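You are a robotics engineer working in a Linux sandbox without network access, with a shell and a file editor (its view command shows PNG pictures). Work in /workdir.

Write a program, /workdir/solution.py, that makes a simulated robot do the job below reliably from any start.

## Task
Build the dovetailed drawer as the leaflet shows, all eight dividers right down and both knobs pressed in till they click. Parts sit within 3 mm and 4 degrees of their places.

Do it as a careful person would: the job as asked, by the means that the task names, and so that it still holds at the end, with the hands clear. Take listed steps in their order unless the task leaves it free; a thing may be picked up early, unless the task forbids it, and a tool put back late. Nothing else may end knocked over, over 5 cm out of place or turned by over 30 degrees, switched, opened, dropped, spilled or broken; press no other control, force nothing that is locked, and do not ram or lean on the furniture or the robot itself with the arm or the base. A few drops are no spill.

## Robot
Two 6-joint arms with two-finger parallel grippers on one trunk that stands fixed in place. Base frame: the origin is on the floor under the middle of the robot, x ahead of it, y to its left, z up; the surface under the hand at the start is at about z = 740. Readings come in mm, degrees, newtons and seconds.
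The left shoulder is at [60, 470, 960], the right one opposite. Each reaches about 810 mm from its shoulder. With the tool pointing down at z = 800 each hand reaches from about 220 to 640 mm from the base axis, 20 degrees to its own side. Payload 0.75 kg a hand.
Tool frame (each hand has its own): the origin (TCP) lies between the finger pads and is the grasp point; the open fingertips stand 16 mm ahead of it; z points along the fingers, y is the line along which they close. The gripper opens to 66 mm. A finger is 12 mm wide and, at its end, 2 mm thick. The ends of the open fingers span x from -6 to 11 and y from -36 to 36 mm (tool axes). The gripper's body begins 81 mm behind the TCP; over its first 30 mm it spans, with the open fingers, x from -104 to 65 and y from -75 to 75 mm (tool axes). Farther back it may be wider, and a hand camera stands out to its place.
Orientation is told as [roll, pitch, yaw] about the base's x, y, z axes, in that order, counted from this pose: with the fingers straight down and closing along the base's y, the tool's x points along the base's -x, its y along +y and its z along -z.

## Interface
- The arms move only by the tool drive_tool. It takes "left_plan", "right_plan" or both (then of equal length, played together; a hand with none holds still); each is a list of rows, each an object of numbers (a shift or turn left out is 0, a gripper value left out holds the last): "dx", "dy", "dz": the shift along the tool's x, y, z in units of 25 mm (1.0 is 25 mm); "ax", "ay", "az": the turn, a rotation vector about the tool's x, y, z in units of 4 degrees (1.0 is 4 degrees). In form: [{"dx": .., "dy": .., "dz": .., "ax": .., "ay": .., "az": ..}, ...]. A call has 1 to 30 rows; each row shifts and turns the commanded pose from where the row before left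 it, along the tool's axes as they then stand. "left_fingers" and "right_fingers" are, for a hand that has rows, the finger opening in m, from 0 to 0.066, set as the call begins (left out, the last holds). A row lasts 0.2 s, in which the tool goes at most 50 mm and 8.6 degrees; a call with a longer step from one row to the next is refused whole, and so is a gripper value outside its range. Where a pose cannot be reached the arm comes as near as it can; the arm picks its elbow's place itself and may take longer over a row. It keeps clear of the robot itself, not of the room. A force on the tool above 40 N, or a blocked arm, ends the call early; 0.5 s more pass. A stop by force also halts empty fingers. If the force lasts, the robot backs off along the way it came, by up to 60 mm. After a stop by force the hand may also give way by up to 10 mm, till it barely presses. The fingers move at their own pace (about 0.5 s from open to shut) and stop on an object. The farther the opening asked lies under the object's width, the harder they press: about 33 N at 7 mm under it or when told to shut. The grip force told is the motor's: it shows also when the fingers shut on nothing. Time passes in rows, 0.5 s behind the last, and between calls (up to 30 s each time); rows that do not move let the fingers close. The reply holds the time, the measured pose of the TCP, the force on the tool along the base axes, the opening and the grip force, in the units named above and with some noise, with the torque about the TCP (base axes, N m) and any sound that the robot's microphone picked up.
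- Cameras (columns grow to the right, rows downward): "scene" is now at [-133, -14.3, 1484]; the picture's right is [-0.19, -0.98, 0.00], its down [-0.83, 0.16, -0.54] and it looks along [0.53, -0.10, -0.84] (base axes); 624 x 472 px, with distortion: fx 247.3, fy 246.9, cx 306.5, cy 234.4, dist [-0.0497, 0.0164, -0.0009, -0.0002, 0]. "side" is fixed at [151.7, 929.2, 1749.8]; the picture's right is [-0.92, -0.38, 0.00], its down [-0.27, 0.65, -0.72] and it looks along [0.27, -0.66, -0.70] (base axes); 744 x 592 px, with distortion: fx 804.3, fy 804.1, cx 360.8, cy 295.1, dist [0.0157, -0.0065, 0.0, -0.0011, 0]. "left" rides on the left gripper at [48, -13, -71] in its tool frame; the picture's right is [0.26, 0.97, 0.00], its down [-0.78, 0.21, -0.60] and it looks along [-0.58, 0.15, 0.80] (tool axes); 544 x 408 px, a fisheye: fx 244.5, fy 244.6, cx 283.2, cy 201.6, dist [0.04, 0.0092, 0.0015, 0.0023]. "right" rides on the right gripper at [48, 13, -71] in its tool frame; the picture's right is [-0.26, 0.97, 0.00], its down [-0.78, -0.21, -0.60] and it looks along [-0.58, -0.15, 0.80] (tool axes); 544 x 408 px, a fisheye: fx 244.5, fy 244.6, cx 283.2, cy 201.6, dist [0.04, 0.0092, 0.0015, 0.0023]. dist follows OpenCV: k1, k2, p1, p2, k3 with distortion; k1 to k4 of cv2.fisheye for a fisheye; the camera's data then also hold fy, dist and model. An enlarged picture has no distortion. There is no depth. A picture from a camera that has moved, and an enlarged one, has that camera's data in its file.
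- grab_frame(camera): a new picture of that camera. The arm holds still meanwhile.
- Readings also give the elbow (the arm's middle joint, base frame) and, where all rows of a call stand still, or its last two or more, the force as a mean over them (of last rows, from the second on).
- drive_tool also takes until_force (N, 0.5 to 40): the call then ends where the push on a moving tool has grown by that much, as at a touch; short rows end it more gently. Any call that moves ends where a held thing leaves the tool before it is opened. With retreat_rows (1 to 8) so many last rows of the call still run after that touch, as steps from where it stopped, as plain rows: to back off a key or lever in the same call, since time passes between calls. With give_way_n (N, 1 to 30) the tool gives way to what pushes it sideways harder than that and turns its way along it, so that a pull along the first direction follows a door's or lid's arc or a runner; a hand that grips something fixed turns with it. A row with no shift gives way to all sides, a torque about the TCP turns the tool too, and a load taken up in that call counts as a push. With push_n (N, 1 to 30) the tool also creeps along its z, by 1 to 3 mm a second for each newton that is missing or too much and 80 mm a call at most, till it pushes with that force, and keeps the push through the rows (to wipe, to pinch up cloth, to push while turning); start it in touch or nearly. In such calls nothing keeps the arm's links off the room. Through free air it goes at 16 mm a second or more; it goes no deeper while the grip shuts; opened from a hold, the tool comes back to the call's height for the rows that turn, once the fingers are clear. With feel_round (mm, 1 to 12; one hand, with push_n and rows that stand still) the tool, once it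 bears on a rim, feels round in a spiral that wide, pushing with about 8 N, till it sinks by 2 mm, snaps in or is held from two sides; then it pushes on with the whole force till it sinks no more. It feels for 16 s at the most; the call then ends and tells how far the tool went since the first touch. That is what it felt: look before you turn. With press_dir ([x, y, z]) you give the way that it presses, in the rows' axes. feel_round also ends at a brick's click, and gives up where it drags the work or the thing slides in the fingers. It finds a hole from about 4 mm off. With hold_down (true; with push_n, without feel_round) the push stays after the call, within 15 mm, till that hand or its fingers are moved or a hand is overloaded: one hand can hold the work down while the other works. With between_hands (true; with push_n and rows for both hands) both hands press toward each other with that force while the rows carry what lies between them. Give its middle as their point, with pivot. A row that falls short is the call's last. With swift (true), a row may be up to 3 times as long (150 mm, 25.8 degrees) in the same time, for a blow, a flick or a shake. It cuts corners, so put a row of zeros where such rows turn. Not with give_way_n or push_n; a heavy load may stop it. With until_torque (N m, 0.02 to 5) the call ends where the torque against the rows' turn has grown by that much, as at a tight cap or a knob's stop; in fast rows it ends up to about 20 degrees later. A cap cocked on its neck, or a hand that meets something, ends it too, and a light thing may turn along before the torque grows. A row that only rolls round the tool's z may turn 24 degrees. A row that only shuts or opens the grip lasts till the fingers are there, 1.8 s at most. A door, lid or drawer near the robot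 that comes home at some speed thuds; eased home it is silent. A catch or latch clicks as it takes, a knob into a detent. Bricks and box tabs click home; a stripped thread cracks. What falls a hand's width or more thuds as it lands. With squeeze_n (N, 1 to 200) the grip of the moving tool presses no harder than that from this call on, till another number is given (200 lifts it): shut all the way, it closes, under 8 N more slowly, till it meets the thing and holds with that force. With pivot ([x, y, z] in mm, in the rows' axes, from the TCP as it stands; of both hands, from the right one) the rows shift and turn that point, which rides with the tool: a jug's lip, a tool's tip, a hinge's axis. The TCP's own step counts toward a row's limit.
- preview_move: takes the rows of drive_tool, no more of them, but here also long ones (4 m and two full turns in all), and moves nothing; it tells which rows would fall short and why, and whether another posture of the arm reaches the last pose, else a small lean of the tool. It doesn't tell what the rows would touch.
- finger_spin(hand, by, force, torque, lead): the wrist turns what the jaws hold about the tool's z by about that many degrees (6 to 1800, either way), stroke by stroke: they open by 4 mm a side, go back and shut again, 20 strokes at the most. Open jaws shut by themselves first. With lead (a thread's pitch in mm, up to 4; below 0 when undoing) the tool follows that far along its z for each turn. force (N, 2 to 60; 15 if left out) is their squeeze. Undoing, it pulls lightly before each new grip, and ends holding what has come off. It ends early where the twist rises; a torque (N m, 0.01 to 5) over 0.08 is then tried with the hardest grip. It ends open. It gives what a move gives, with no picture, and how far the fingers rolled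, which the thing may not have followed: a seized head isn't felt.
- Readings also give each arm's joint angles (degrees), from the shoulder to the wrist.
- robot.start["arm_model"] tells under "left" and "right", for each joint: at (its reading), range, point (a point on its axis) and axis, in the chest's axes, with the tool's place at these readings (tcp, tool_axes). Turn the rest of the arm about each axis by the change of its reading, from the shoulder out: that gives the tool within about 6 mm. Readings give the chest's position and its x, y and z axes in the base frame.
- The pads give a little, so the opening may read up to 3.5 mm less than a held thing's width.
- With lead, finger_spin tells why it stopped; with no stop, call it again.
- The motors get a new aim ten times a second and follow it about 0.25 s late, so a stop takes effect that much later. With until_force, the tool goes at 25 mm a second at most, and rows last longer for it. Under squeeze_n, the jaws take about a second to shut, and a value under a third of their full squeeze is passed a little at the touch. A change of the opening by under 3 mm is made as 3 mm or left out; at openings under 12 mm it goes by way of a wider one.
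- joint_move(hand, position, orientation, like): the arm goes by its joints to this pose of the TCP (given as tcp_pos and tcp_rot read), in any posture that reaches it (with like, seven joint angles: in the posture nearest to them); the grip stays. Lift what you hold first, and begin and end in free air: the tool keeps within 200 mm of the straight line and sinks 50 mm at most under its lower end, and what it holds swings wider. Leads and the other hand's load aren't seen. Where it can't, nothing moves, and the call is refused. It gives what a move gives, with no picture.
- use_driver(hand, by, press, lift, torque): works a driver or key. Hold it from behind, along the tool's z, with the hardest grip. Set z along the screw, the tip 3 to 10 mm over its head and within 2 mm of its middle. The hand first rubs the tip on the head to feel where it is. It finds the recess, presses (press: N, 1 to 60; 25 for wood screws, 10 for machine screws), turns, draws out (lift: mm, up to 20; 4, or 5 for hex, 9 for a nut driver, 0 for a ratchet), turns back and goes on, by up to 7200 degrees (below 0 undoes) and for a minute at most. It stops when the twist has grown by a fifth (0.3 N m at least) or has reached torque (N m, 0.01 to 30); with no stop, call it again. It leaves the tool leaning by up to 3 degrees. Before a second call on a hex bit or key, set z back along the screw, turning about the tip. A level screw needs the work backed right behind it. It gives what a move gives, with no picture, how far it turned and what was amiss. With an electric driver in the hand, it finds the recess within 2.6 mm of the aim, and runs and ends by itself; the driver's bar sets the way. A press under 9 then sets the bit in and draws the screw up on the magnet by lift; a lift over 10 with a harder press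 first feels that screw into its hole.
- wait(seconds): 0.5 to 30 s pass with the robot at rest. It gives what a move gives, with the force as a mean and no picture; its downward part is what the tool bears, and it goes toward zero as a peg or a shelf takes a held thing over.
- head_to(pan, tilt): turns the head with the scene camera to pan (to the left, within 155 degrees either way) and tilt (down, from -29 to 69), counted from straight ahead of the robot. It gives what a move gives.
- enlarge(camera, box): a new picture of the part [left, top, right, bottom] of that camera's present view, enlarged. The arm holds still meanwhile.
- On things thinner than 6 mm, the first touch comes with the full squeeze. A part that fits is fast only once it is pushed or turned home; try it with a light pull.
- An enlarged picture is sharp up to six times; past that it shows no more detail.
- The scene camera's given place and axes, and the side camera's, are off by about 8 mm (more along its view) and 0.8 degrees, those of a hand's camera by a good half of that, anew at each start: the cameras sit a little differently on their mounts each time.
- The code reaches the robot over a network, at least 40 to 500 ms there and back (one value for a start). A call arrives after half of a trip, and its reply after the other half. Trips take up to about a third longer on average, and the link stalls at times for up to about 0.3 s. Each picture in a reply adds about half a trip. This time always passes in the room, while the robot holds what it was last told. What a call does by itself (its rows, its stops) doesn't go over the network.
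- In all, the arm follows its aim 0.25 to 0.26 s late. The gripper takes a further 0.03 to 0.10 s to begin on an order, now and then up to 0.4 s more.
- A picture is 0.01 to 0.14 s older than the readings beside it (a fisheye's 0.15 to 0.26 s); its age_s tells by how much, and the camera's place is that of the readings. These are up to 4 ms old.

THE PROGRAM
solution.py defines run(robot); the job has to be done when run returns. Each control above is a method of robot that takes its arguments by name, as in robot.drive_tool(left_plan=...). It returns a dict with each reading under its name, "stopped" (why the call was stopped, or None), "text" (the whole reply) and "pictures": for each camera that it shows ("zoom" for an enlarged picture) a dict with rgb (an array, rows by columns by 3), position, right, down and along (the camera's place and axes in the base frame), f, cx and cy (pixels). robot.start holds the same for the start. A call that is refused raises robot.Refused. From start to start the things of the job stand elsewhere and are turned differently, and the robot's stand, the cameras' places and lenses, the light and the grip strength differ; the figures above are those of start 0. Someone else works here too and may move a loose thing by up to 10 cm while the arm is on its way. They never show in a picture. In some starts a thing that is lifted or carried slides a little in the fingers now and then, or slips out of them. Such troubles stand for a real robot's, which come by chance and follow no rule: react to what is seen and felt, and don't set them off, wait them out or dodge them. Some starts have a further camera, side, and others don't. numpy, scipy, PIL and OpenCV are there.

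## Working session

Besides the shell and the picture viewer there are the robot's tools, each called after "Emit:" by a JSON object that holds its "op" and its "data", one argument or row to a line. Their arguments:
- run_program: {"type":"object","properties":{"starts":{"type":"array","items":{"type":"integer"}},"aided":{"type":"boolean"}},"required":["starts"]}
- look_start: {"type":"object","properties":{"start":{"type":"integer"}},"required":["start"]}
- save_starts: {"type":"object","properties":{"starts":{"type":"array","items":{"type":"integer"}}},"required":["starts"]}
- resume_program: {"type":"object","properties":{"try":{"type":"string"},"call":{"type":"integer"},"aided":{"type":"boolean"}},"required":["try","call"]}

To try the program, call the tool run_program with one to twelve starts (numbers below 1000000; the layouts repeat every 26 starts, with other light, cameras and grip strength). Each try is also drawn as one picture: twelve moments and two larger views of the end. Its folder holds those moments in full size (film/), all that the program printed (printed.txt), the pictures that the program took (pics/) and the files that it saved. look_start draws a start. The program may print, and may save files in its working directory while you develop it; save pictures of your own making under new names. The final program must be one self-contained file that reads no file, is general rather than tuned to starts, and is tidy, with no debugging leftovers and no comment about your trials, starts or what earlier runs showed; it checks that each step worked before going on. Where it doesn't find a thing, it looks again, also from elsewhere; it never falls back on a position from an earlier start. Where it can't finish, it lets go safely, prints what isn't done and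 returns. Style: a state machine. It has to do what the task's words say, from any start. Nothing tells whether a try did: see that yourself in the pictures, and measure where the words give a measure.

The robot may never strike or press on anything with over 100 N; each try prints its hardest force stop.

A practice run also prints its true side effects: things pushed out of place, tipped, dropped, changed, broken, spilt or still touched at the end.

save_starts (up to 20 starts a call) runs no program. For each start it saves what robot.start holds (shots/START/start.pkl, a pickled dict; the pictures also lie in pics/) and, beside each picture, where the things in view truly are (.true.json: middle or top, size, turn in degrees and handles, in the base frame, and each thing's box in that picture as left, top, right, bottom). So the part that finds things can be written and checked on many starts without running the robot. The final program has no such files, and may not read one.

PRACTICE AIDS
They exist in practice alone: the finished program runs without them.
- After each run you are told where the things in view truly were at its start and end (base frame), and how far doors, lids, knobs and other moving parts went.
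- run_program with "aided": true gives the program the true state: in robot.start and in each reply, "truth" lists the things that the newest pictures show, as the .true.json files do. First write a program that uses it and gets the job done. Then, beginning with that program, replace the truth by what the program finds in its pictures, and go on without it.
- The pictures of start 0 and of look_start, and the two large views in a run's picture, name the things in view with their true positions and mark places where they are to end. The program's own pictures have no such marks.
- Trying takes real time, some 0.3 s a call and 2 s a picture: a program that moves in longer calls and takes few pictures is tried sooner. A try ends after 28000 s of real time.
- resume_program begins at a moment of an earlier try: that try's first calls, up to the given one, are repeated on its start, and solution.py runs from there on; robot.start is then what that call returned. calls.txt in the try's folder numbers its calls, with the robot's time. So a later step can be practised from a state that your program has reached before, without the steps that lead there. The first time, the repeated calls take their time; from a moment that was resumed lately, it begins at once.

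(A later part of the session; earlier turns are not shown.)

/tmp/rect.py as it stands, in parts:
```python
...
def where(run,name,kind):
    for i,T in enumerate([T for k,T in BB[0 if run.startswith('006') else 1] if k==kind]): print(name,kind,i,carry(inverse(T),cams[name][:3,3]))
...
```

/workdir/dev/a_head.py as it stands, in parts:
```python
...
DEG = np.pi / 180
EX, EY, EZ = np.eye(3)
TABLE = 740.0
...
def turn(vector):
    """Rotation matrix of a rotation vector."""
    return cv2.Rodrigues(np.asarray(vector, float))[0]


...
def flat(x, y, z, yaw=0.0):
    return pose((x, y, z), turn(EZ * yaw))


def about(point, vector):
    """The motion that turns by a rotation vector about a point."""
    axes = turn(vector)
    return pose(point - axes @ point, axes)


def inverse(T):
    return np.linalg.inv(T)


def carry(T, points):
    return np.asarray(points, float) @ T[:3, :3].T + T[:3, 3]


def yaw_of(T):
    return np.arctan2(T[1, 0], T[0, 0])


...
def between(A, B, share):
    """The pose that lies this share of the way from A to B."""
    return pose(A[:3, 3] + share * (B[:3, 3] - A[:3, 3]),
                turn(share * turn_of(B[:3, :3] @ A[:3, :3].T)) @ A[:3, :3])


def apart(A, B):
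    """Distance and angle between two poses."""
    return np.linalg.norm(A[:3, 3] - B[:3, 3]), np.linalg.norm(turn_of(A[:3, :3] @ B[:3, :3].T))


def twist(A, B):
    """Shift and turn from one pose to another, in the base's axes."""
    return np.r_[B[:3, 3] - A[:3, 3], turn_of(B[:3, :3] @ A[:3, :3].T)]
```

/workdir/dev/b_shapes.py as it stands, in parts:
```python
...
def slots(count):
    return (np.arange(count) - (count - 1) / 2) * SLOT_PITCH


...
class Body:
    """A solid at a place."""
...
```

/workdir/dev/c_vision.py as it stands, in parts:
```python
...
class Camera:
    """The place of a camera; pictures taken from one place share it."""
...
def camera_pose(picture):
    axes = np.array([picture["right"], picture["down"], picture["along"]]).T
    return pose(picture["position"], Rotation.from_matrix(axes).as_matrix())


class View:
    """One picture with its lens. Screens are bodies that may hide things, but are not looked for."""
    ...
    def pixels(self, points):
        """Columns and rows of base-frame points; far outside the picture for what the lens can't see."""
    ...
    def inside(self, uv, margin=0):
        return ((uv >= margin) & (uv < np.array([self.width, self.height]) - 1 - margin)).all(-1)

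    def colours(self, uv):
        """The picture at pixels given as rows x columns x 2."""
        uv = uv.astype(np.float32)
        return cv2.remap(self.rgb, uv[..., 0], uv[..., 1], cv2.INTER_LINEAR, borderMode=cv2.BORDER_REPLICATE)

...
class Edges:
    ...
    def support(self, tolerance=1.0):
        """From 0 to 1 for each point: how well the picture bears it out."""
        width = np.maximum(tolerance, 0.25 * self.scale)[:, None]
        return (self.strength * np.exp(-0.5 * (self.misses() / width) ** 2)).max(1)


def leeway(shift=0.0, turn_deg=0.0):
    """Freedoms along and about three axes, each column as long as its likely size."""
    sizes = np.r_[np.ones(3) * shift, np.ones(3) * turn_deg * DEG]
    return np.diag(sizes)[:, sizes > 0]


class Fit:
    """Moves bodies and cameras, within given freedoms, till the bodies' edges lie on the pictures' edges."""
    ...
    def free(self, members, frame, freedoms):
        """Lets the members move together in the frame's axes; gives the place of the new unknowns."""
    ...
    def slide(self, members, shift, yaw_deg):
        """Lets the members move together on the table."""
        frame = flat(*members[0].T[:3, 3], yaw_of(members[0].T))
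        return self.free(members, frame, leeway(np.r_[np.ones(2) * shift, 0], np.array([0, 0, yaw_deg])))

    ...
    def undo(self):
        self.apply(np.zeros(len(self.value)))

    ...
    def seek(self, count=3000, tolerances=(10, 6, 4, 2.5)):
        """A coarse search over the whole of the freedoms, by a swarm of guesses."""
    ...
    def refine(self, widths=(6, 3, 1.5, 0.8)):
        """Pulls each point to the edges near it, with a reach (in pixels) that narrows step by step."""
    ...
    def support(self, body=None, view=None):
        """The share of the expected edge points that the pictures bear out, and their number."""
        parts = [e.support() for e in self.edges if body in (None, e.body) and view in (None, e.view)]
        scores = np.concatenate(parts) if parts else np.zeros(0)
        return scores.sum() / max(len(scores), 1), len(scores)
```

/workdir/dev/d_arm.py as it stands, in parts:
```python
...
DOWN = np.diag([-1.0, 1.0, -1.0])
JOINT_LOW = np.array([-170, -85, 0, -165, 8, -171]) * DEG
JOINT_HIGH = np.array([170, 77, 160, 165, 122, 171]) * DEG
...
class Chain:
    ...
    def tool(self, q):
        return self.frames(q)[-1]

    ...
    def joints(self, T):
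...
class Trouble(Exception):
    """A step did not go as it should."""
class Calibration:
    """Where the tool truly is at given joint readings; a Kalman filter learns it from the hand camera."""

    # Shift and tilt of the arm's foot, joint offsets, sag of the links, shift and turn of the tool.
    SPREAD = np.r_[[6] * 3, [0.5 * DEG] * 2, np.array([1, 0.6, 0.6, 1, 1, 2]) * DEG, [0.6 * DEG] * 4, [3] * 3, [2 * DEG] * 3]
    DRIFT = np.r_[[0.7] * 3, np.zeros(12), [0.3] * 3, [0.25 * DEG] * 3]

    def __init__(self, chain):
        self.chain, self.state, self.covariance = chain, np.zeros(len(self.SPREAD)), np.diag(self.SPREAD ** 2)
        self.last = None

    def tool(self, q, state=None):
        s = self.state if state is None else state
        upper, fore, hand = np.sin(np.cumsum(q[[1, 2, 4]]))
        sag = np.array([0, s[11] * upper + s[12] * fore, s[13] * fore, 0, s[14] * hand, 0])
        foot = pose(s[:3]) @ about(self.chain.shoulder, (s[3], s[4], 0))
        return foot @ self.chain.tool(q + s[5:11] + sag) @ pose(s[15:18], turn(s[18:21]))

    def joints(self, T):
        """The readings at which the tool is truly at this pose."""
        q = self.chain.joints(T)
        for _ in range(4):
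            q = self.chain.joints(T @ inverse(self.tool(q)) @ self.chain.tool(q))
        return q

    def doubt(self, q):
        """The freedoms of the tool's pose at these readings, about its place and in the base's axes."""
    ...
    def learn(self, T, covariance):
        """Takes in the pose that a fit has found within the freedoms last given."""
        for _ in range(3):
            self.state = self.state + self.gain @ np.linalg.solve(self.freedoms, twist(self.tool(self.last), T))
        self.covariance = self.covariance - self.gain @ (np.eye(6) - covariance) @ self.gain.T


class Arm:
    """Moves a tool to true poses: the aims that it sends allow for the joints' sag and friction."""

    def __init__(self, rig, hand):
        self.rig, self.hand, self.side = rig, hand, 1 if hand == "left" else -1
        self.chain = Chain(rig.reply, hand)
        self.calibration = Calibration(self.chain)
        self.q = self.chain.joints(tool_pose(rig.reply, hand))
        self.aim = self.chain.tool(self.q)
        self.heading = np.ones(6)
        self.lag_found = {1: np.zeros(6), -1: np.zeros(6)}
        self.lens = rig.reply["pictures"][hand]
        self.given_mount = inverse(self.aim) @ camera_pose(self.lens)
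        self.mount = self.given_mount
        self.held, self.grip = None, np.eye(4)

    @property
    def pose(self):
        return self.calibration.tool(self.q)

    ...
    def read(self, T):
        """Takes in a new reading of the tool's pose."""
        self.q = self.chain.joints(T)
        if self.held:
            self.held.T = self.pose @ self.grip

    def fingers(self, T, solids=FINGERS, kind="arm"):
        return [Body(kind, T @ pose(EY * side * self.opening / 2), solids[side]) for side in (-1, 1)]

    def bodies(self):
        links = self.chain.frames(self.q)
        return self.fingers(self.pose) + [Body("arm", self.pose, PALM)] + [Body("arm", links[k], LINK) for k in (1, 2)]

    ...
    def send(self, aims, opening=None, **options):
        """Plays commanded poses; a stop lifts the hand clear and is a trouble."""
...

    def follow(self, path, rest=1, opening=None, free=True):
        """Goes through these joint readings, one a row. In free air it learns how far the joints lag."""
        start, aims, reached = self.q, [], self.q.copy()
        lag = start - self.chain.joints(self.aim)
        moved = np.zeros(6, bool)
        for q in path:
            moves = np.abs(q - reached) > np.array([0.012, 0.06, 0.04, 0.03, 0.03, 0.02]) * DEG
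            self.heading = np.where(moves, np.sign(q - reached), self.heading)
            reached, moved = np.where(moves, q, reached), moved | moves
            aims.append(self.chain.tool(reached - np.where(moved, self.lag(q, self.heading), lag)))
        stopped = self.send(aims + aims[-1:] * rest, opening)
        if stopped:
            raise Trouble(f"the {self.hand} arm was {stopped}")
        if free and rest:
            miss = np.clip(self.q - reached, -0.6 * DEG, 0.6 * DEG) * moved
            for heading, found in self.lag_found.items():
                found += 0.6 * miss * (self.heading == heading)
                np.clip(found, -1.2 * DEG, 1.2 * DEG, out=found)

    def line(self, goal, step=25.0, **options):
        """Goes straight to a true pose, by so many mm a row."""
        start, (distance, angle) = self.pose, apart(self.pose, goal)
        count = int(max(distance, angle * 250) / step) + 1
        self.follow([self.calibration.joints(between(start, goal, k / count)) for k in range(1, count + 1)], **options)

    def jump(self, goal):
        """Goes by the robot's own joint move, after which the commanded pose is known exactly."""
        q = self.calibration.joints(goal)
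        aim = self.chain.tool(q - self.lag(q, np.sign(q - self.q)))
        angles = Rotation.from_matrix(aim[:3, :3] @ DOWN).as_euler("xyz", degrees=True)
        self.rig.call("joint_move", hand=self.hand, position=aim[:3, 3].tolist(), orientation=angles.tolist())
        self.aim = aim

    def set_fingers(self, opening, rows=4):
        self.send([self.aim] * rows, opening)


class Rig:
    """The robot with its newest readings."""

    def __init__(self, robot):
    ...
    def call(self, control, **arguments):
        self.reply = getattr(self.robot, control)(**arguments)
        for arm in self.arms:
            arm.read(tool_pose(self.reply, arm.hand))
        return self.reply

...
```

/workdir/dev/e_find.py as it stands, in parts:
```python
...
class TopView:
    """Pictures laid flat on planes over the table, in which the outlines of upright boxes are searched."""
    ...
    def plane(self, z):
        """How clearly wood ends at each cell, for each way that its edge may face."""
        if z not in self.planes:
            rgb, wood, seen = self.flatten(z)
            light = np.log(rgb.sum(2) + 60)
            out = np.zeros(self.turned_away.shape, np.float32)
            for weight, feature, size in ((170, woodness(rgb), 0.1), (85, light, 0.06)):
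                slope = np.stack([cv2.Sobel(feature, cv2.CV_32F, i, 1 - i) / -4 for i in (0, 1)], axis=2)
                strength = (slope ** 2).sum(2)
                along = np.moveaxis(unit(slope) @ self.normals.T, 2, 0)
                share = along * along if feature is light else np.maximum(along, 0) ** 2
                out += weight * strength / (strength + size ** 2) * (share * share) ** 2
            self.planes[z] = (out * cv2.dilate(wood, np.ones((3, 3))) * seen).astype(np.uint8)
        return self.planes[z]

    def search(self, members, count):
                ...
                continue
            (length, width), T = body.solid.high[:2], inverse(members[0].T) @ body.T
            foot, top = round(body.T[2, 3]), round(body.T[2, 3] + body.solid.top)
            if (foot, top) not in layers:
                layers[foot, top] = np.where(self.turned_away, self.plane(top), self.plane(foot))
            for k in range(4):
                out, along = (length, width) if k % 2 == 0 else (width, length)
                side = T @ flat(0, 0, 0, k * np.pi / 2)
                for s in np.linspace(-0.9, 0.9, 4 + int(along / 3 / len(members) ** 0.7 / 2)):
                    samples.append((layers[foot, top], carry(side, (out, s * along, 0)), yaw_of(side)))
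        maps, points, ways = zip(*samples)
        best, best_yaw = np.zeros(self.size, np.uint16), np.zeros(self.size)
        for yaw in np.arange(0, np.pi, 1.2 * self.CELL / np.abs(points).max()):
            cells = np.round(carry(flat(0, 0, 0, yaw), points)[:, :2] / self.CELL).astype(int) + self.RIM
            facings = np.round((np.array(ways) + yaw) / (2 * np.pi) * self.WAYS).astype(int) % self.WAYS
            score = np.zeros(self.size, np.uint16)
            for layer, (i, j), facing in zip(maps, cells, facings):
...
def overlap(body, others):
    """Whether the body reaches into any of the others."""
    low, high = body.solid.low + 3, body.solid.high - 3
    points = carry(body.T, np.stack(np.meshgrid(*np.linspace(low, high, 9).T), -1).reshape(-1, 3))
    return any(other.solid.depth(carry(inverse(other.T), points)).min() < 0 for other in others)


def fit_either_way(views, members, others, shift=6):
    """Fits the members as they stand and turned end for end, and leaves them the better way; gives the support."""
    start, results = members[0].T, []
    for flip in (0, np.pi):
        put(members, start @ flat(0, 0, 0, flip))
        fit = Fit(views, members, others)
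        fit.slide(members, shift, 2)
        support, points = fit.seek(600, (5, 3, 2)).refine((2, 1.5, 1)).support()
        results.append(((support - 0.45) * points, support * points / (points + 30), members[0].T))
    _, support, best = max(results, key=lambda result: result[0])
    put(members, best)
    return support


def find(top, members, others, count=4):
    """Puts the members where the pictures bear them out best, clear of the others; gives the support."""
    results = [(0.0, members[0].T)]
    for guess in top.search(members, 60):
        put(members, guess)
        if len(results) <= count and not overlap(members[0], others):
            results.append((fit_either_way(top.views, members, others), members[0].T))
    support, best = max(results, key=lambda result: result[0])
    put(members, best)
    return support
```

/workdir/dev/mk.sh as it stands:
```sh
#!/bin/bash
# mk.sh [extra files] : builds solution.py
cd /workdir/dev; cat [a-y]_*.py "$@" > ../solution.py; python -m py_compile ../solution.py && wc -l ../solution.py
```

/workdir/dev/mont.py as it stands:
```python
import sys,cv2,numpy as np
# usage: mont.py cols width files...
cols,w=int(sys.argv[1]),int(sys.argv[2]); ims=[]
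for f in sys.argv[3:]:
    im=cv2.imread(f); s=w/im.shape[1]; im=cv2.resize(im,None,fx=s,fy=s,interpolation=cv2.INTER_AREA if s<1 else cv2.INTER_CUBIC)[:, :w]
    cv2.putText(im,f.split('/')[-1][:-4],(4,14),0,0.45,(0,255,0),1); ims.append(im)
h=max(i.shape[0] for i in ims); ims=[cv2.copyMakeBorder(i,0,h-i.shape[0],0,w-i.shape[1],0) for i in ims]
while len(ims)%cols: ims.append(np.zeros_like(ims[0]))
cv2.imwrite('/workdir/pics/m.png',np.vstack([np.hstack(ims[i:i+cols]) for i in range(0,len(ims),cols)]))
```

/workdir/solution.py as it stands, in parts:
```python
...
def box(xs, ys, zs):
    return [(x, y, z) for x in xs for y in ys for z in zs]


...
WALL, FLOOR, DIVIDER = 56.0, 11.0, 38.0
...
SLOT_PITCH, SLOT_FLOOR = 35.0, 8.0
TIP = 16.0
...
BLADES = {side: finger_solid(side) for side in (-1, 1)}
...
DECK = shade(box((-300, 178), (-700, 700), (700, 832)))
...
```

View /workdir/pics/m.png

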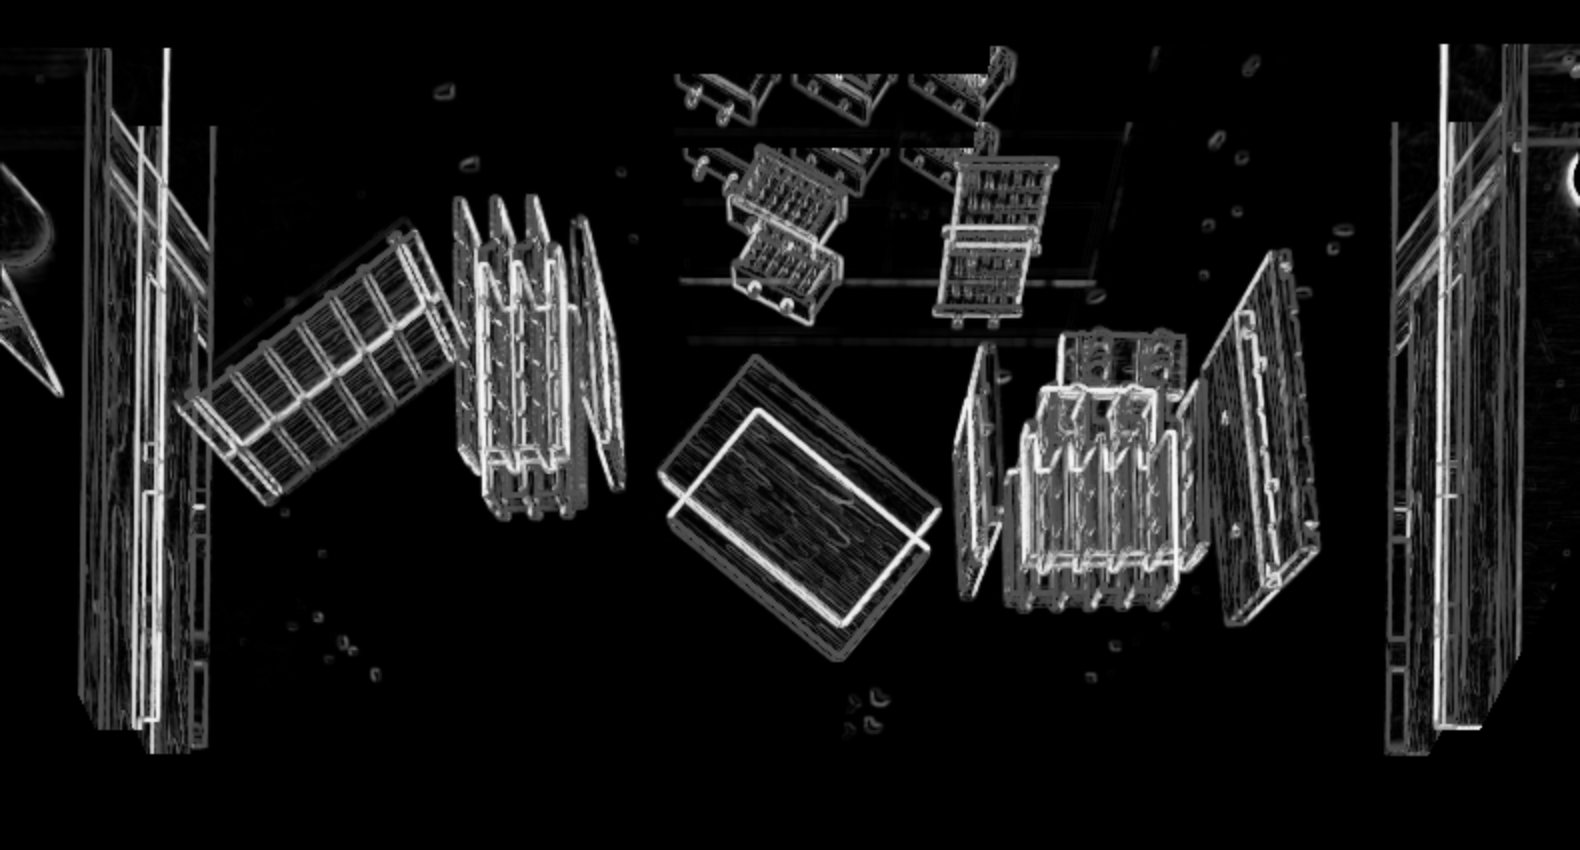

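```bash
cd /workdir/dev; python - <<'E'
s=open('e_find.py').read()
s=s.replace("cv2.dilate(wood, np.ones((3, 3))) * seen","cv2.dilate(wood, np.ones((15, 15))) * seen")
s=s.replace("4 + int(along / 3 / len(members) ** 0.7 / 2))","int((8 + along / 8) / len(members) ** 0.6))")
s=s.replace("def fit_either_way(views, members, others, shift=6):","def fit_either_way(views, members, others):").replace("fit.slide(members, shift, 2)","fit.slide(members, (12, 4), 2)").replace("fit.seek(600, (5, 3, 2))","fit.seek(1200, (5, 3, 2))")
s=s.replace("""            results.append((fit_either_way(top.views, members, others), members[0].T))
""","""            support = fit_either_way(top.views, members, others)
            results.append((0.0 if overlap(members[0], others) else support, members[0].T))
""").replace("others, count=4)","others, count=6)")
open('e_find.py','w').write(s)
E
python /tmp/f1.py 45 50 47 34 27 29 30 32 51| grep -E "start|side|back|face|tray"
```

```text
start 45 7.7 s 8.1 [-0.29 -0.28  1.54 -1.05  0.41 -0.52]
  face!         0.60 -> 0.64  208 [11.74 -3.18] -179.1 [ 734.00  467.00] [ 0.07  1.00]
  back!         0.50 -> 0.69  273 [12.35 -4.56] 0.5 [ 560.00 -372.00] [-0.03 -1.00]
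  side          0.62 -> 0.76  498 [11.29 -4.72] 0.2 [ 572.00  248.00] [-0.03 -1.00]
  side          0.61 -> 0.81  255 [11.86 -5.23] 0.4 [ 630.00 -157.00] [ 0.01  1.00]
  tray          0.58 -> 0.74  250 [12.27 -5.47] 0.3 [ 567.00 -279.00] [-0.01  1.00]
start 50 7.4 s 7.7 [-0.16  0.05  1.30 -0.54  0.08 -0.10]
  face          0.73 -> 0.82  494 [ 0.68  2.67] 0.4 [ 646.00 -310.00] [-0.17 -0.99]
  back          0.66 -> 0.87  360 [-0.19  4.73] -0.2 [ 531.00  581.00] [-0.04 -1.00]
  side          0.70 -> 0.81  277 [ 0.83  3.23] -179.3 [414.00 -51.00] [-0.14 -0.99]
  side          0.63 -> 0.74  369 [ 0.22  3.69] -0.4 [ 512.00  317.00] [ 0.03 -1.00]
  tray          0.50 -> 0.72  123 [ 0.21  2.52] 0.2 [640.00 -75.00] [ 0.07  1.00]
start 47 7.5 s 7.8 [ 0.05 -0.78 -1.05 -0.47 -0.05  0.07]
  face          0.66 -> 0.75  314 [-3.65 -0.23] -0.5 [ 454.00 -342.00] [-0.01 -1.00]
  back          0.77 -> 0.90  327 [-2.55 -0.03] 0.2 [ 465.00  484.00] [ 0.15  0.99]
  side          0.71 -> 0.75  492 [-3.22  0.09] 0.0 [ 566.00  248.00] [-0.05 -1.00]
  side          0.68 -> 0.76  238 [-3.73 -0.40] -0.3 [ 571.00 -112.00] [ 0.02  1.00]
  tray          0.59 -> 0.68  237 [-3.57 -0.19] -0.4 [ 724.00 -247.00] [ 0.01  1.00]
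start 34 7.5 s 7.9 [ 0.06 -0.39  0.46 -0.68  0.02 -0.06]
  face!         0.69 -> 0.75  536 [ 10.25 -12.93] -1.2 [ 606.00  289.00] [-0.10  0.99]
  back!         0.54 -> 0.68  274 [ -1.89 -13.44] -1.0 [ 560.00 -554.00] [-0.09 -1.00]
  side          0.71 -> 0.79  481 [  1.77 -13.64] -1.0 [ 578.00 -273.00] [ 0.02  1.00]
  side          0.68 -> 0.79  253 [  7.44 -12.57] -1.1 [ 516.00   96.00] [-0.00 -1.00]
  tray          0.57 -> 0.78  107 [ -0.79 -14.78] -1.3 [ 595.00 -436.00] [ 0.11  0.99]
start 27 7.8 s 8.2 [-0.11 -0.67  0.45 -1.12  0.24 -0.31]
  face          0.61 -> 0.71  351 [ 5.66  0.83] 0.7 [ 478.00 -499.00] [ 0.29 -0.96]
  back          0.68 -> 0.86  320 [-2.03  2.74] -0.0 [ 579.00  352.00] [ 0.10 -0.99]
  side          0.69 -> 0.80  337 [ 0.59  1.84] 0.7 [ 461.00  148.00] [-0.08 -1.00]
  side          0.67 -> 0.78  493 [ 2.64  2.31] 0.4 [ 546.00 -218.00] [-0.01  1.00]
  tray          0.56 -> 0.71  168 [ 4.11  2.35] 0.5 [ 628.00 -362.00] [-0.04  1.00]
start 29 7.5 s 7.9 [ 0.37 -0.59 -1.54  0.01 -0.61  0.67]
  face          0.61 -> 0.78  318 [ -0.24 -20.42] -0.6 [ 500.00 -468.00] [ 0.09 -1.00]
  back          0.55 -> 0.87  374 [ 12.77 -19.82] -0.3 [ 594.00  476.00] [-0.80 -0.60]
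  side          0.73 -> 0.80  467 [  8.99 -20.39] -0.5 [ 600.00  199.00] [ 0.06 -1.00]
  side          0.73 -> 0.81  512 [  3.82 -19.33] -0.9 [ 476.00 -186.00] [-0.04  1.00]
  tray          0.61 -> 0.72  179 [  1.21 -20.81] -1.3 [ 582.00 -330.00] [ 0.04  1.00]
start 30 7.6 s 7.9 [ 0.04  0.29  1.13 -0.19 -0.00  0.01]
  face!         0.73 -> 0.77  349 [-9.96 16.25] 0.1 [ 595.00  481.00] [ 0.75  0.66]
  back!         0.56 -> 0.71  277 [-3.11 15.01] 1.1 [ 636.00 -461.00] [ 0.23 -0.97]
  side          0.73 -> 0.84  309 [-7.66 12.92] 0.8 [ 419.00  141.00] [ 0.03 -1.00]
  side          0.72 -> 0.80  565 [-4.75 11.35] 1.0 [ 398.00 -172.00] [-0.05  1.00]
  tray          0.61 -> 0.78  226 [-4.09 13.77] 1.0 [ 596.00 -290.00] [-0.28  0.96]
start 32 7.7 s 8.0 [-0.06 -0.22 -1.22  0.28  0.12 -0.15]
  face          0.60 -> 0.75  237 [ 3.31 -2.70] -0.6 [ 640.00 -393.00] [-0.25 -0.97]
  back          0.68 -> 0.87  225 [12.01 -3.03] -0.9 [ 706.00  518.00] [-0.11  0.99]
  side          0.68 -> 0.76  513 [ 9.39 -0.80] -0.6 [ 493.00  239.00] [-0.08 -1.00]
  side          0.67 -> 0.79  250 [ 5.88 -0.86] -0.9 [ 522.00 -125.00] [-0.04  1.00]
  tray          0.59 -> 0.76  219 [ 4.24 -3.43] -0.8 [ 739.00 -239.00] [-0.62  0.79]
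start 51 9.0 s 9.4 [-0.22  0.19  0.06  0.20  0.34 -0.40]
  face          0.71 -> 0.80  302 [-3.81  2.01] -0.4 [ 574.00 -403.00] [ 0.20 -0.98]
  back          0.85 -> 0.92  599 [-2.33  3.27] -0.5 [ 480.00  216.00] [ 0.04  1.00]
  side          0.72 -> 0.77  509 [-2.37  3.58] -0.1 [ 518.00  259.00] [-0.00 -1.00]
  side          0.70 -> 0.79  260 [-3.43  2.77] -0.4 [ 570.00 -151.00] [-0.04  1.00]
  tray          0.61 -> 0.75  284 [-3.64  2.00] -0.3 [ 543.00 -250.00] [-0.24  0.97]
```

```bash
cd /workdir/dev
python - <<'E'
s=open('d_arm.py').read()
i=s.index("    def follow(self"); j=s.index("    def jump(self")
s=s[:i]+'''    def follow(self, path, rest=1, opening=None, free=True):
        """Goes through these joint readings, one a row. In free air it learns how far the joints lag."""
        aims, reached = [], self.q.copy()
        lag = self.q - self.chain.joints(self.aim)
        moved = np.zeros(6, bool)
        for q in path:
            moves = np.abs(q - reached) > self.STILL
            self.heading = np.where(moves, np.sign(q - reached), self.heading)
            reached, moved = np.where(moves, q, reached), moved | moves
            aims.append(self.chain.tool(reached - np.where(moved, self.lag(q, self.heading), lag)))
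        stopped = self.send(aims + aims[-1:] * rest, opening)
        if stopped:
            raise Trouble(f"the {self.hand} arm was stopped: {stopped}")
        if free and rest:
            miss = np.clip(self.q - reached, -0.8 * DEG, 0.8 * DEG) * moved
            for heading, found in self.lag_found.items():
                found += 0.85 * miss * (self.heading == heading)
                np.clip(found, -1.2 * DEG, 1.2 * DEG, out=found)

    def straight(self, start, goal, step):
        """The joint readings along a straight line between true poses, so many mm apart."""
        distance, angle = apart(start, goal)
        count = int(max(distance, angle * 250) / step) + 1
        return [self.calibration.joints(between(start, goal, k / count)) for k in range(1, count + 1)]

    def line(self, goal, step=20.0, **options):
        self.follow(self.straight(self.pose, goal, step), **options)

    def settle(self, goal, tolerance=0.5, tries=4):
        """Goes to a pose nearby, and corrects till the fingers' surroundings are within the tolerance."""
        for _ in range(tries):
            if self.miss(goal) < tolerance:
                break
            self.line(goal, 10.0)

    def miss(self, goal):
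        error = twist(self.pose, goal)
        return np.linalg.norm(error * (1, 1, 0.5, 50, 50, 100))

    def travel(self, goal, height, opening=None):
        """Rises to a height, goes across by way of the middle of the table, and comes down at the goal."""
        start = self.pose
        up, over = (pose(np.r_[T[:2, 3], max(T[2, 3], height)], T[:3, :3]) for T in (start, goal))
        marks = [up[:3, 3], over[:3, 3]]
        if np.linalg.norm(marks[0] - marks[1]) > 150:
            marks[1:1] = [np.r_[min(mark[0], 470), mark[1:]] for mark in marks]
        ends = [self.calibration.joints(T) for T in (up, over)]
        way = np.cumsum([0] + [np.linalg.norm(b - a) + 1e-6 for a, b in zip(marks, marks[1:])])
        count = int(max(way[-1] / 28, np.abs(ends[1] - ends[0]).max() / (5.5 * DEG))) + 2
        path = self.straight(start, up, 20.0)
        for share in (1 - np.cos(np.linspace(0, np.pi, count + 3)[1:])) / 2:
            place = [np.interp(share * way[-1], way, axis) for axis in np.transpose(marks)]
            axes = self.calibration.tool(ends[0] + share * (ends[1] - ends[0]))[:3, :3]
            q = self.calibration.joints(pose(place, axes))
            path.append(np.clip(q, JOINT_LOW, JOINT_HIGH))
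        self.follow(path + self.straight(over, goal, 20.0), opening=opening)

'''+s[j:]
s=s.replace('''the aims that it sends allow for the joints' sag and friction."""
''','''the aims that it sends allow for the joints' sag and friction."""

    STILL = np.array([0.012, 0.06, 0.04, 0.03, 0.03, 0.02]) * DEG
''')
s=s.replace("JOINT_LOW = np.array([-170, -85, 0, -165, 8, -171]) * DEG","JOINT_LOW = np.array([-170, -85, 16, -165, 8, -171]) * DEG")
s=s.replace("SPREAD = np.r_[[6] * 3, [0.5 * DEG] * 2,","SPREAD = np.r_[12, 12, 5, [0.5 * DEG] * 2,")
s=s.replace('''        self.lens = rig.reply["pictures"][hand]
        self.given_mount = inverse(self.aim) @ camera_pose(self.lens)
        self.mount = self.given_mount
        self.held, self.grip = None, np.eye(4)
''','''        self.given_mount = inverse(self.aim) @ camera_pose(rig.reply["pictures"][hand])
        self.mount = self.find_mount(rig.reply["pictures"][hand])
        self.held, self.grip = None, np.eye(4)

    def find_mount(self, picture):
        """The camera's true pose on the tool, from the fingers in its picture."""
        camera = Camera(self.given_mount)
        fit = Fit([View(picture, camera)], self.fingers(np.eye(4), BLADES, "finger"))
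        fit.free([camera], camera.T, leeway(4, 0.3))
        if fit.seek().refine((3, 2, 1, 0.8)).support()[0] < 0.6:
            fit.undo()
        return camera.T
''')
s+='''
'''
s=s.rstrip()+"\n"
open('d_arm.py','w').write(s)
E
cat > f_bench.py <<'E'


# ---------------------------------------------------------------- what stands on the table

def stand(kind, place=(0, 0, 0)):
    return Body(kind, flat(*(EZ * TABLE + place)))


def brightness(views, body):
    """Of the top of a board."""
    points = carry(body.T, [(x, 0, WALL) for x in range(-90, 91, 10)])
    seen = [view.colours(view.pixels(points)[None])[0][view.inside(view.pixels(points))] for view in views]
    return np.median(np.vstack(seen).sum(1))


class Bench:
    """Keeps track of all parts by looking."""

    def __init__(self, rig):
        self.rig = rig
        self.bottom, self.back, self.face = stand("bottom"), stand("back"), stand("face")
        self.sides = [stand("side"), stand("side")]
        self.longs = [stand("long", (0, y, SLOT_FLOOR)) for y in slots(3)]
        self.shorts = [stand("short", (0, y, SLOT_FLOOR)) for y in slots(5)]
        self.knobs = [stand("knob", (7.8, y, 20)) for y in (-30, 30)]
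        # Things that stand on the table by themselves, each followed by what it carries.
        self.groups = [[stand("short_holder")] + self.shorts, [stand("long_holder")] + self.longs, [self.bottom],
                       [self.back], [self.face], self.sides[:1], self.sides[1:], [stand("tray")] + self.knobs]
        self.bodies = [body for group in self.groups for body in group]
        self.camera = self.whole = None

    def group_of(self, body):
        return next(group for group in self.groups if body in group)

    def aim_head(self):
        self.rig.call("head_to", pan=0, tilt=52)
        picture = self.rig.picture("scene")
        self.camera = Camera(camera_pose(picture))
        self.whole = View(picture, self.camera)

    def zoom(self, points):
        """An enlarged view from the head that takes in these points."""
        uv, size = self.whole.pixels(np.array(points, float)), np.array([self.whole.width, self.whole.height])
        half = size / 2 * np.clip((np.ptp(uv, axis=0) / size).max(), 1 / 6, 1)
        middle = np.clip((uv.min(0) + uv.max(0)) / 2, half, size - half)
        picture = self.rig.picture("scene", np.r_[middle - half, middle + half].round())
        return View(picture, self.camera, [Body("deck", np.eye(4), DECK)] + self.rig.left.bodies() + self.rig.right.bodies())

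    def zoom_on(self, bodies, margin=12):
        return self.zoom(np.vstack([carry(b.T, box(*np.c_[b.solid.low - margin, b.solid.high + margin])) for b in bodies]))

    def hand_view(self, arm):
        picture = self.rig.picture(arm.hand)
        arm.read(camera_pose(picture) @ inverse(arm.given_mount))
        return View(picture, Camera(arm.pose @ arm.mount), arm.fingers(arm.pose))

    def survey(self):
        """Finds everything, and with it the true height and tilt of the head's camera."""
        views = [self.zoom(box((225, 900), ys, (TABLE, TABLE + WALL))) for ys in ((190, 660), (-235, 235), (-660, -190))]
        top, found = TopView(views, (230, -660), (840, 660)), []
        for group in self.groups:
            if find(top, group, found) < 0.3:
                raise Trouble(f"no {group[0].kind} is to be seen")
            found += group
        if brightness(views, self.back) < brightness(views, self.face):
            self.back.T, self.face.T = self.face.T, self.back.T
        fit = Fit(views, self.bodies)
        fit.free([self.camera], self.camera.T, leeway(8, 0.8))
        for group in self.groups:
            fit.slide(group, 30, 4)
        fit.refine((3, 2, 1, 0.8))
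        for board in [self.back, self.face] + self.sides:
            fit_either_way(views, [board], self.bodies)
        return fit
E
cat > e8.py <<'E'
def look(bench,arm,name,bodies,scene=True):
    t=time.time()
    views=[bench.hand_view(arm)]+([bench.zoom_on(bodies[:1])] if scene else [])
    hv=views[0]; T0=arm.pose
    fit=Fit(views,bodies,bench.bodies)
    cols=fit.free([hv.camera]+hv.screens,pose(T0[:3,3]),arm.calibration.doubt(arm.q))
    for g in bench.groups:
        if g[0] in bodies: fit.slide(g,10 if g[0] is bench.bottom else 1.5,5 if g[0] is bench.bottom else .5)
    fit.seek().refine()
    T=hv.camera.T@inverse(arm.mount); arm.calibration.learn(T,fit.covariance[cols,cols])
    print(name,'corr',twist(T0,T)*(1,1,1,57,57,57),'res',twist(arm.pose,T)*(1,1,1,57,57,57),'sup',[np.round(fit.support(view=v),2) for v in views],'bottom',bench.bottom.T[:2,3],round(yaw_of(bench.bottom.T)/DEG,1),'%.1fs'%(time.time()-t))
    for i,v in enumerate(views): cv2.imwrite(f'L_{name}_{i}.jpg',draw(v,fit))
def run(robot):
    rig=Rig(robot); bench=Bench(rig)
    for a in rig.arms: a.jump(tool([330,a.side*560,1040],a.side*20)); print('mount',twist(a.given_mount,a.mount)*(1,1,1,57,57,57))
    bench.aim_head(); bench.survey()
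    for g in bench.groups: print(g[0].kind,g[0].T[:2,3],round(yaw_of(g[0].T)/DEG,1))
    a=rig.left; B=bench.bottom
    c=B.T[:3,3]; rad=np.arctan2(*(c-a.chain.shoulder)[1::-1])
    def G(p,z,tilt,yaw=0):
        R=turn(EZ*(rad+yaw*DEG))@turn(-EY*tilt*DEG)@DOWN
        return pose(np.array([p[0],p[1],z])-R[:,2]*TIP,R)
    tilt=max(0,np.degrees(np.arcsin((np.linalg.norm((c-a.chain.shoulder)[:2])-560)/216)))
    print('tilt',tilt)
    for z in(860,800,770):
        g=G(c,z,tilt); a.travel(g,z); print('miss',twist(a.pose,g)*(1,1,1,57,57,57))
        look(bench,a,f'h{z}',[B]+[b for b in bench.bodies if b is not B and b.kind!='knob'])
    rng=np.random.default_rng(0)
    for k in range(6):
        g=pose(rng.normal(size=3)*2,np.eye(3))@G(c,770,tilt,rng.normal()*.7)
        for j in range(4):
            a.line(g,10); print('  settle',k,j,twist(a.pose,g)*(1,1,1,57,57,57),(a.q-a.calibration.joints(g))/DEG)
    a.line(G(c,750,tilt),5,free=False); print('touch',a.pose[:3,3]+a.pose[:3,2]*TIP,a.force)
    def drag(name,moves,push):
        T=a.aim; aims=[]; tip=T[:3,3]+T[:3,2]*TIP
        for dx,dy,yaw in moves: aims.append(pose((dx,dy,0))@about(tip,EZ*yaw*DEG)@T)
        p0=a.pose; print(name,a.send(aims,push_n=push)); print(rig.reply['text'][:300].replace('\n',' '))
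        print('  moved',twist(p0,a.pose)*(1,1,1,57,57,57),a.force,'tip',a.pose[:3,3]+a.pose[:3,2]*TIP)
        look(bench,a,name,[B]+bench.sides)
    drag('press',[(0,0,0)]*3,8)
    drag('twist',[(0,0,2*k) for k in range(1,11)],8)
    drag('pull',[(-5*k,0,0) for k in range(1,11)],8)
    drag('both',[(-5*k,0,-2*k) for k in range(1,11)],8)
    drag('wiggle',[(15*np.cos(k*np.pi/5)-15,15*np.sin(k*np.pi/5),-1*k) for k in range(1,31)],8)
    a.send([pose((0,0,20*k))@a.aim for k in range(1,4)])
E
cat >> z_exp.py <<'E'
def draw(view,fit):
    im=np.clip(view.rgb,0,255).astype(np.uint8)[:,:,::-1].copy()
    for e in fit.edges:
        if e.view is view:
            for (u,v),s in zip(view.pixels(e.points()),e.support()):
                cv2.circle(im,(int(u*16),int(v*16)),12,(0,255,0) if s>.5 else (255,255,0) if s>.2 else (0,0,255),-1,cv2.LINE_AA,4)
    return im
E
./mk.sh z_exp.py e8.py
```

```text
1129 ../solution.py
```

Emit:
{"op": "run_program", "data": {
  "starts": [27]
}}

```text
start 27: the program ran to its end; ended at 79 s after 57 calls; force stops 0; side effects: none; picture: runs/013_start27/film.png
truly, at the start (base frame, mm): oak drawer bottom middle [398.0, -32.0, 745.0], turned 52.0 degrees; dovetailed side middle [460.0, 146.0, 768.0], turned -95.0 degrees; dovetailed side middle [543.0, -220.0, 768.0], turned 90.0 degrees; ash back board middle [581.0, 349.0, 768.0], turned -174.0 degrees; walnut face board middle [472.0, -500.0, 768.0], turned -164.0 degrees; long divider middle [478.0, 278.0, 767.0], turned 6.0 degrees; long divider middle [482.0, 243.0, 767.0], turned 6.0 degrees; long divider middle [486.0, 208.0, 767.0], turned 6.0 degrees; short divider middle [483.0, -272.0, 767.0], turned -5.0 degrees; short divider middle [481.0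, -307.0, 767.0], turned -5.0 degrees; short divider middle [478.0, -341.0, 767.0], turned -5.0 degrees; short divider middle [475.0, -376.0, 767.0], turned -5.0 degrees; short divider middle [472.0, -411.0, 767.0], turned -5.0 degrees; turned knob middle [623.0, -334.0, 760.0], turned -88.0 degrees; turned knob middle [625.0, -394.0, 760.0], turned -88.0 degrees; narrow grooved holder middle [482.0, 243.0, 749.0], turned -84.0 degrees
truly, at the end (base frame, mm): oak drawer bottom middle [304.0, -23.0, 745.0], turned 41.0 degrees; dovetailed side middle [460.0, 146.0, 768.0], turned -95.0 degrees; dovetailed side middle [543.0, -220.0, 768.0], turned 90.0 degrees; ash back board middle [581.0, 349.0, 768.0], turned -174.0 degrees; walnut face board middle [472.0, -500.0, 768.0], turned -164.0 degrees; long divider middle [478.0, 278.0, 767.0], turned 6.0 degrees; long divider middle [482.0, 243.0, 767.0], turned 6.0 degrees; long divider middle [486.0, 208.0, 767.0], turned 6.0 degrees; short divider middle [483.0, -272.0, 767.0], turned -5.0 degrees; short divider middle [481.0, -307.0, 767.0], turned -5.0 degrees; short divider middle [478.0, -341.0, 767.0], turned -5.0 degrees; short divider middle [475.0, -376.0, 767.0], turned -5.0 degrees; short divider middle [472.0, -411.0, 767.0], turned -5.0 degrees; turned knob middle [623.0, -334.0, 760.0], turned -88.0 degrees; turned knob middle [625.0, -394.0, 760.0], turned -88.0 degrees; narrow grooved holder middle [482.0, 243.0, 749.0], turned -84.0 degrees
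-0.00 -0.00 -0.00  0.00 -0.00] sup [array([   0.60,  343.00]), array([   0.73,  475.00])] bottom [399.67 -30.94] 52.3 2.0s
twist None
t: 62.6 left_tcp_pos: [406.1, -41.1, 766.7] left_tcp_rot: [6.0, -12.2, -40.4] left_contact_force: [-9.1, 17.2, 10.0] left_ft_torque: [-0.25, -0.04, -0.2] left_width: 65.9 left_finger_force: 0.0 left_joint angles: [59.0, 63.2, 0.0, 42.6, -10.5, 65.0, 22.8] left_elbow: [212.0, 218.0, 1042.0] right_tcp
  moved [ 4.17 -4.78 -0.24  0.16  0.23 19.28] [-9.10 17.20 10.00] tip [407.27 -38.11 753.12]
twist corr [-1.21 -0.18 -0.31  0.31  0.43 -0.07] res [-0.00  0.00  0.00  0.00  0.00 -0.00] sup [array([   0.66,  297.00]), array([   0.72,  454.00])] bottom [400.05 -31.56] 52.5 2.4s
pull None
t: 66.0 left_tcp_pos: [372.2, -40.3, 767.2] left_tcp_rot: [5.7, -13.6, -38.4] left_contact_force: [14.6, -14.9, 12.3] left_ft_torque: [-0.15, 0.39, 0.16] left_width: 65.5 left_finger_force: 0.0 left_joint angles: [62.1, 57.1, 0.0, 54.8, -12.5, 58.5, 30.1] left_elbow: [193.2, 219.1, 1072.9] right_tcp
  moved [-34.13   0.87  -0.05  -0.61  -0.85   2.55] [ 14.60 -14.90  12.30] tip [372.47 -37.13 753.05]
pull corr [ 0.11 -0.49 -0.42  0.09  0.07 -0.02] res [ 0.00 -0.00  0.00 -0.00  0.00 -0.00] sup [array([   0.69,  351.00]), array([   0.73,  457.00])] bottom [374.73 -33.23] 52.3 2.0s
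both None
t: 69.3 left_tcp_pos: [320.9, -42.4, 766.3] left_tcp_rot: [5.5, -13.8, -57.6] left_contact_force: [12.9, -15.6, 12.3] left_ft_torque: [-0.09, 0.44, 0.28] left_width: 65.3 left_finger_force: 0.1 left_joint angles: [65.6, 50.2, 0.0, 69.1, -9.9, 48.2, 14.4] left_elbow: [170.9, 224.9, 1106.1] right_tcp_
  moved [-50.03  -2.09  -0.48  -1.16  -1.16 -18.49] [ 12.90 -15.60  12.30] tip [322.43 -40.78 752.76]
both corr [ 0.35  0.05  0.48 -0.21 -0.32  0.16] res [ 0.00 -0.00  0.00  0.00 -0.00  0.00] sup [array([   0.46,  327.00]), array([   0.45,  407.00])] bottom [350.91 -15.06] 45.1 2.2s
wiggle None
t: 76.7 left_tcp_pos: [293.6, -47.0, 764.5] left_tcp_rot: [5.2, -12.5, -89.1] left_contact_force: [0.7, -17.1, 9.3] left_ft_torque: [0.28, 0.64, 0.17] left_width: 65.9 left_finger_force: 0.1 left_joint angles: [65.6, 48.5, 0.0, 72.8, 0.3, 45.2, -23.1] left_elbow: [169.0, 229.1, 1114.1] right_tcp_pos
  moved [-25.04  -5.78   0.32  -0.92  -1.22 -31.11] [  0.70 -17.10   9.30] tip [296.42 -47.59 753.70]
wiggle corr [ 0.20  0.14  0.33 -0.02 -0.05 -0.02] res [ 0.00  0.00  0.00 -0.00 -0.00  0.00] sup [array([   0.59,  127.00]), array([   0.45,  308.00])] bottom [333.31  -2.96] 42.2 2.4s
```

```bash
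cd /workdir; grep -v "^t: " runs/013_start27/printed.txt | cut -c1-260; python dev/mont.py 4 480 runs/013_start27/L_{h860,h770,twist,both}_{0,1}.jpg
```

```text
mount [ 2.63 -1.45 -3.92  0.05 -0.12 -0.04]
mount [ 0.77  1.38 -1.95 -0.09 -0.20  0.18]
short_holder [ 481.88 -339.97] -4.4
long_holder [ 481.72  244.83] 6.7
bottom [399.36 -30.57] 52.3
back [ 578.90  351.70] -174.0
face [ 477.57 -498.99] -163.3
side [ 460.64  147.79] 175.6
side [ 545.71 -217.48] 0.5
tray [ 627.91 -361.59] 2.2
tilt 11.989849347335834
miss [ 1.70  0.28  0.75 -0.21 -0.38  0.06]
h860 corr [-2.45  3.98  4.97 -4.88  3.94  1.76] res [ 0.00  0.00  0.00 -0.00 -0.00 -0.00] sup [array([   0.65,  699.00]), array([   0.73,  703.00])] bottom [399.45 -30.44] 52.3 2.5s
miss [ 0.70 -0.94  0.17 -0.07  0.08 -0.22]
h800 corr [ 0.26  1.25 -1.68  0.41  0.28  0.40] res [-0.00 -0.00 -0.00  0.00  0.00  0.00] sup [array([   0.69,  608.00]), array([   0.73,  552.00])] bottom [399.44 -30.46] 52.2 2.1s
miss [ 1.26 -3.42  4.38 -1.01 -0.46  0.10]
h770 corr [ 0.31 -0.42  0.35 -0.02 -0.03  0.12] res [-0.00  0.00 -0.00  0.00  0.00 -0.00] sup [array([   0.68,  593.00]), array([   0.73,  501.00])] bottom [399.41 -30.46] 52.2 2.3s
  settle 0 0 [ 0.93 -1.44  4.47 -0.20 -0.02 -0.02] [-0.03  0.08  0.71  0.13 -0.61 -0.12]
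  settle 0 1 [-0.37  1.46 -1.92  0.29  0.15 -0.06] [-0.04 -0.06 -0.22 -0.01 -0.04 -0.10]
  settle 0 2 [ 0.02  0.06 -0.71  0.21  0.11  0.02] [ 0.00 -0.26  0.41 -0.02 -0.38  0.01]
  settle 0 3 [ 0.04 -0.14 -0.48  0.07  0.13  0.00] [-0.02 -0.20  0.32  0.09 -0.25 -0.06]
  settle 1 0 [ 0.26 -0.99 -0.07 -0.19 -0.27  0.05] [ 0.08 -0.01 -0.04 -0.18  0.35  0.21]
  settle 1 1 [-0.06 -0.62 -0.45 -0.08 -0.08  0.02] [ 0.05 -0.08  0.05 -0.05  0.13  0.09]
  settle 1 2 [-1.34  0.61 -0.74  0.28  0.27 -0.03] [ 0.05 -0.06  0.03  0.09 -0.36 -0.02]
  settle 1 3 [ 0.53 -0.01  0.62 -0.09 -0.21  0.34] [ 0.02  0.13 -0.16 -0.22  0.21  0.45]
  settle 2 0 [ 0.29  0.49 -0.67  0.05  0.11 -0.13] [-0.08 -0.08  0.03  0.12 -0.05 -0.26]
  settle 2 1 [-1.11 -0.29 -0.10  0.03 -0.02 -0.10] [ 0.11  0.08 -0.18 -0.04  0.09  0.03]
  settle 2 2 [-0.03  0.68 -0.17  0.13  0.16 -0.24] [-0.07 -0.02  0.03  0.15 -0.19 -0.37]
  settle 2 3 [ 0.13  0.01 -0.57 -0.12  0.00 -0.11] [-0.04  0.02 -0.17  0.10  0.25 -0.17]
  settle 3 0 [-1.28  1.03 -1.19  0.10 -0.06  0.13] [ 0.10  0.27 -0.76 -0.18  0.43  0.31]
  settle 3 1 [-0.12  0.43  0.19  0.15 -0.13  0.22] [ 0.07  0.07 -0.11 -0.28 -0.04  0.38]
  settle 3 2 [ 1.01 -0.80  0.38 -0.10  0.06  0.14] [-0.07 -0.25  0.58  0.12 -0.28  0.02]
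  settle 3 3 [-1.18  1.47 -1.41  0.10  0.29 -0.05] [-0.05  0.18 -0.61  0.23  0.19 -0.16]
  settle 4 0 [-0.34  0.08 -0.04  0.10  0.04  0.37] [ 0.06 -0.04  0.08 -0.12 -0.17  0.47]
  settle 4 1 [-0.45  0.18 -0.13  0.17  0.08  0.17] [ 0.05 -0.08  0.16 -0.07 -0.28  0.23]
  settle 4 2 [ 0.64 -0.27 -0.10 -0.19 -0.17 -0.29] [-0.04  0.06 -0.18  0.02  0.38 -0.33]
  settle 4 3 [-0.64  1.56 -1.20  0.26  0.25 -0.24] [-0.07  0.05 -0.28  0.14 -0.10 -0.37]
  settle 5 0 [-0.54  0.23  1.24 -0.02  0.10  0.12] [ 0.01  0.21 -0.17  0.08 -0.08  0.10]
  settle 5 1 [-0.55  0.05  0.42  0.10  0.06 -0.17] [ 0.03  0.03  0.03  0.03 -0.18 -0.16]
  settle 5 2 [ 1.59 -1.02  0.43 -0.15 -0.09  0.03] [-0.08 -0.28  0.61  0.02 -0.16 -0.06]
  settle 5 3 [ 1.42 -0.31  0.33 -0.23 -0.15  0.06] [-0.10 -0.01  0.06  0.00  0.24 -0.03]
touch [399.72 -30.59 752.63] [-10.50  16.30   4.20]
press None
  moved [ 1.70 -3.63  0.23 -0.60 -0.38 -0.18] [-9.87 16.17  8.54] tip [401.51 -34.39 752.91]
press corr [ 0.20  0.18  0.11  0.05 -0.08  0.07] res [-0.00 -0.00 -0.00 -0.00  0.00 -0.00] sup [array([   0.60,  343.00]), array([   0.73,  475.00])] bottom [399.67 -30.94] 52.3 2.0s
twist None
  moved [ 4.17 -4.78 -0.24  0.16  0.23 19.28] [-9.10 17.20 10.00] tip [407.27 -38.11 753.12]
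twist corr [-1.21 -0.18 -0.31  0.31  0.43 -0.07] res [-0.00  0.00  0.00  0.00  0.00 -0.00] sup [array([   0.66,  297.00]), array([   0.72,  454.00])] bottom [400.05 -31.56] 52.5 2.4s
pull None
  moved [-34.13   0.87  -0.05  -0.61  -0.85   2.55] [ 14.60 -14.90  12.30] tip [372.47 -37.13 753.05]
pull corr [ 0.11 -0.49 -0.42  0.09  0.07 -0.02] res [ 0.00 -0.00  0.00 -0.00  0.00 -0.00] sup [array([   0.69,  351.00]), array([   0.73,  457.00])] bottom [374.73 -33.23] 52.3 2.0s
both None
  moved [-50.03  -2.09  -0.48  -1.16  -1.16 -18.49] [ 12.90 -15.60  12.30] tip [322.43 -40.78 752.76]
both corr [ 0.35  0.05  0.48 -0.21 -0.32  0.16] res [ 0.00 -0.00  0.00  0.00 -0.00  0.00] sup [array([   0.46,  327.00]), array([   0.45,  407.00])] bottom [350.91 -15.06] 45.1 2.2s
wiggle None
  moved [-25.04  -5.78   0.32  -0.92  -1.22 -31.11] [  0.70 -17.10   9.30] tip [296.42 -47.59 753.70]
wiggle corr [ 0.20  0.14  0.33 -0.02 -0.05 -0.02] res [ 0.00  0.00  0.00 -0.00 -0.00  0.00] sup [array([   0.59,  127.00]), array([   0.45,  308.00])] bottom [333.31  -2.96] 42.2 2.4s
```

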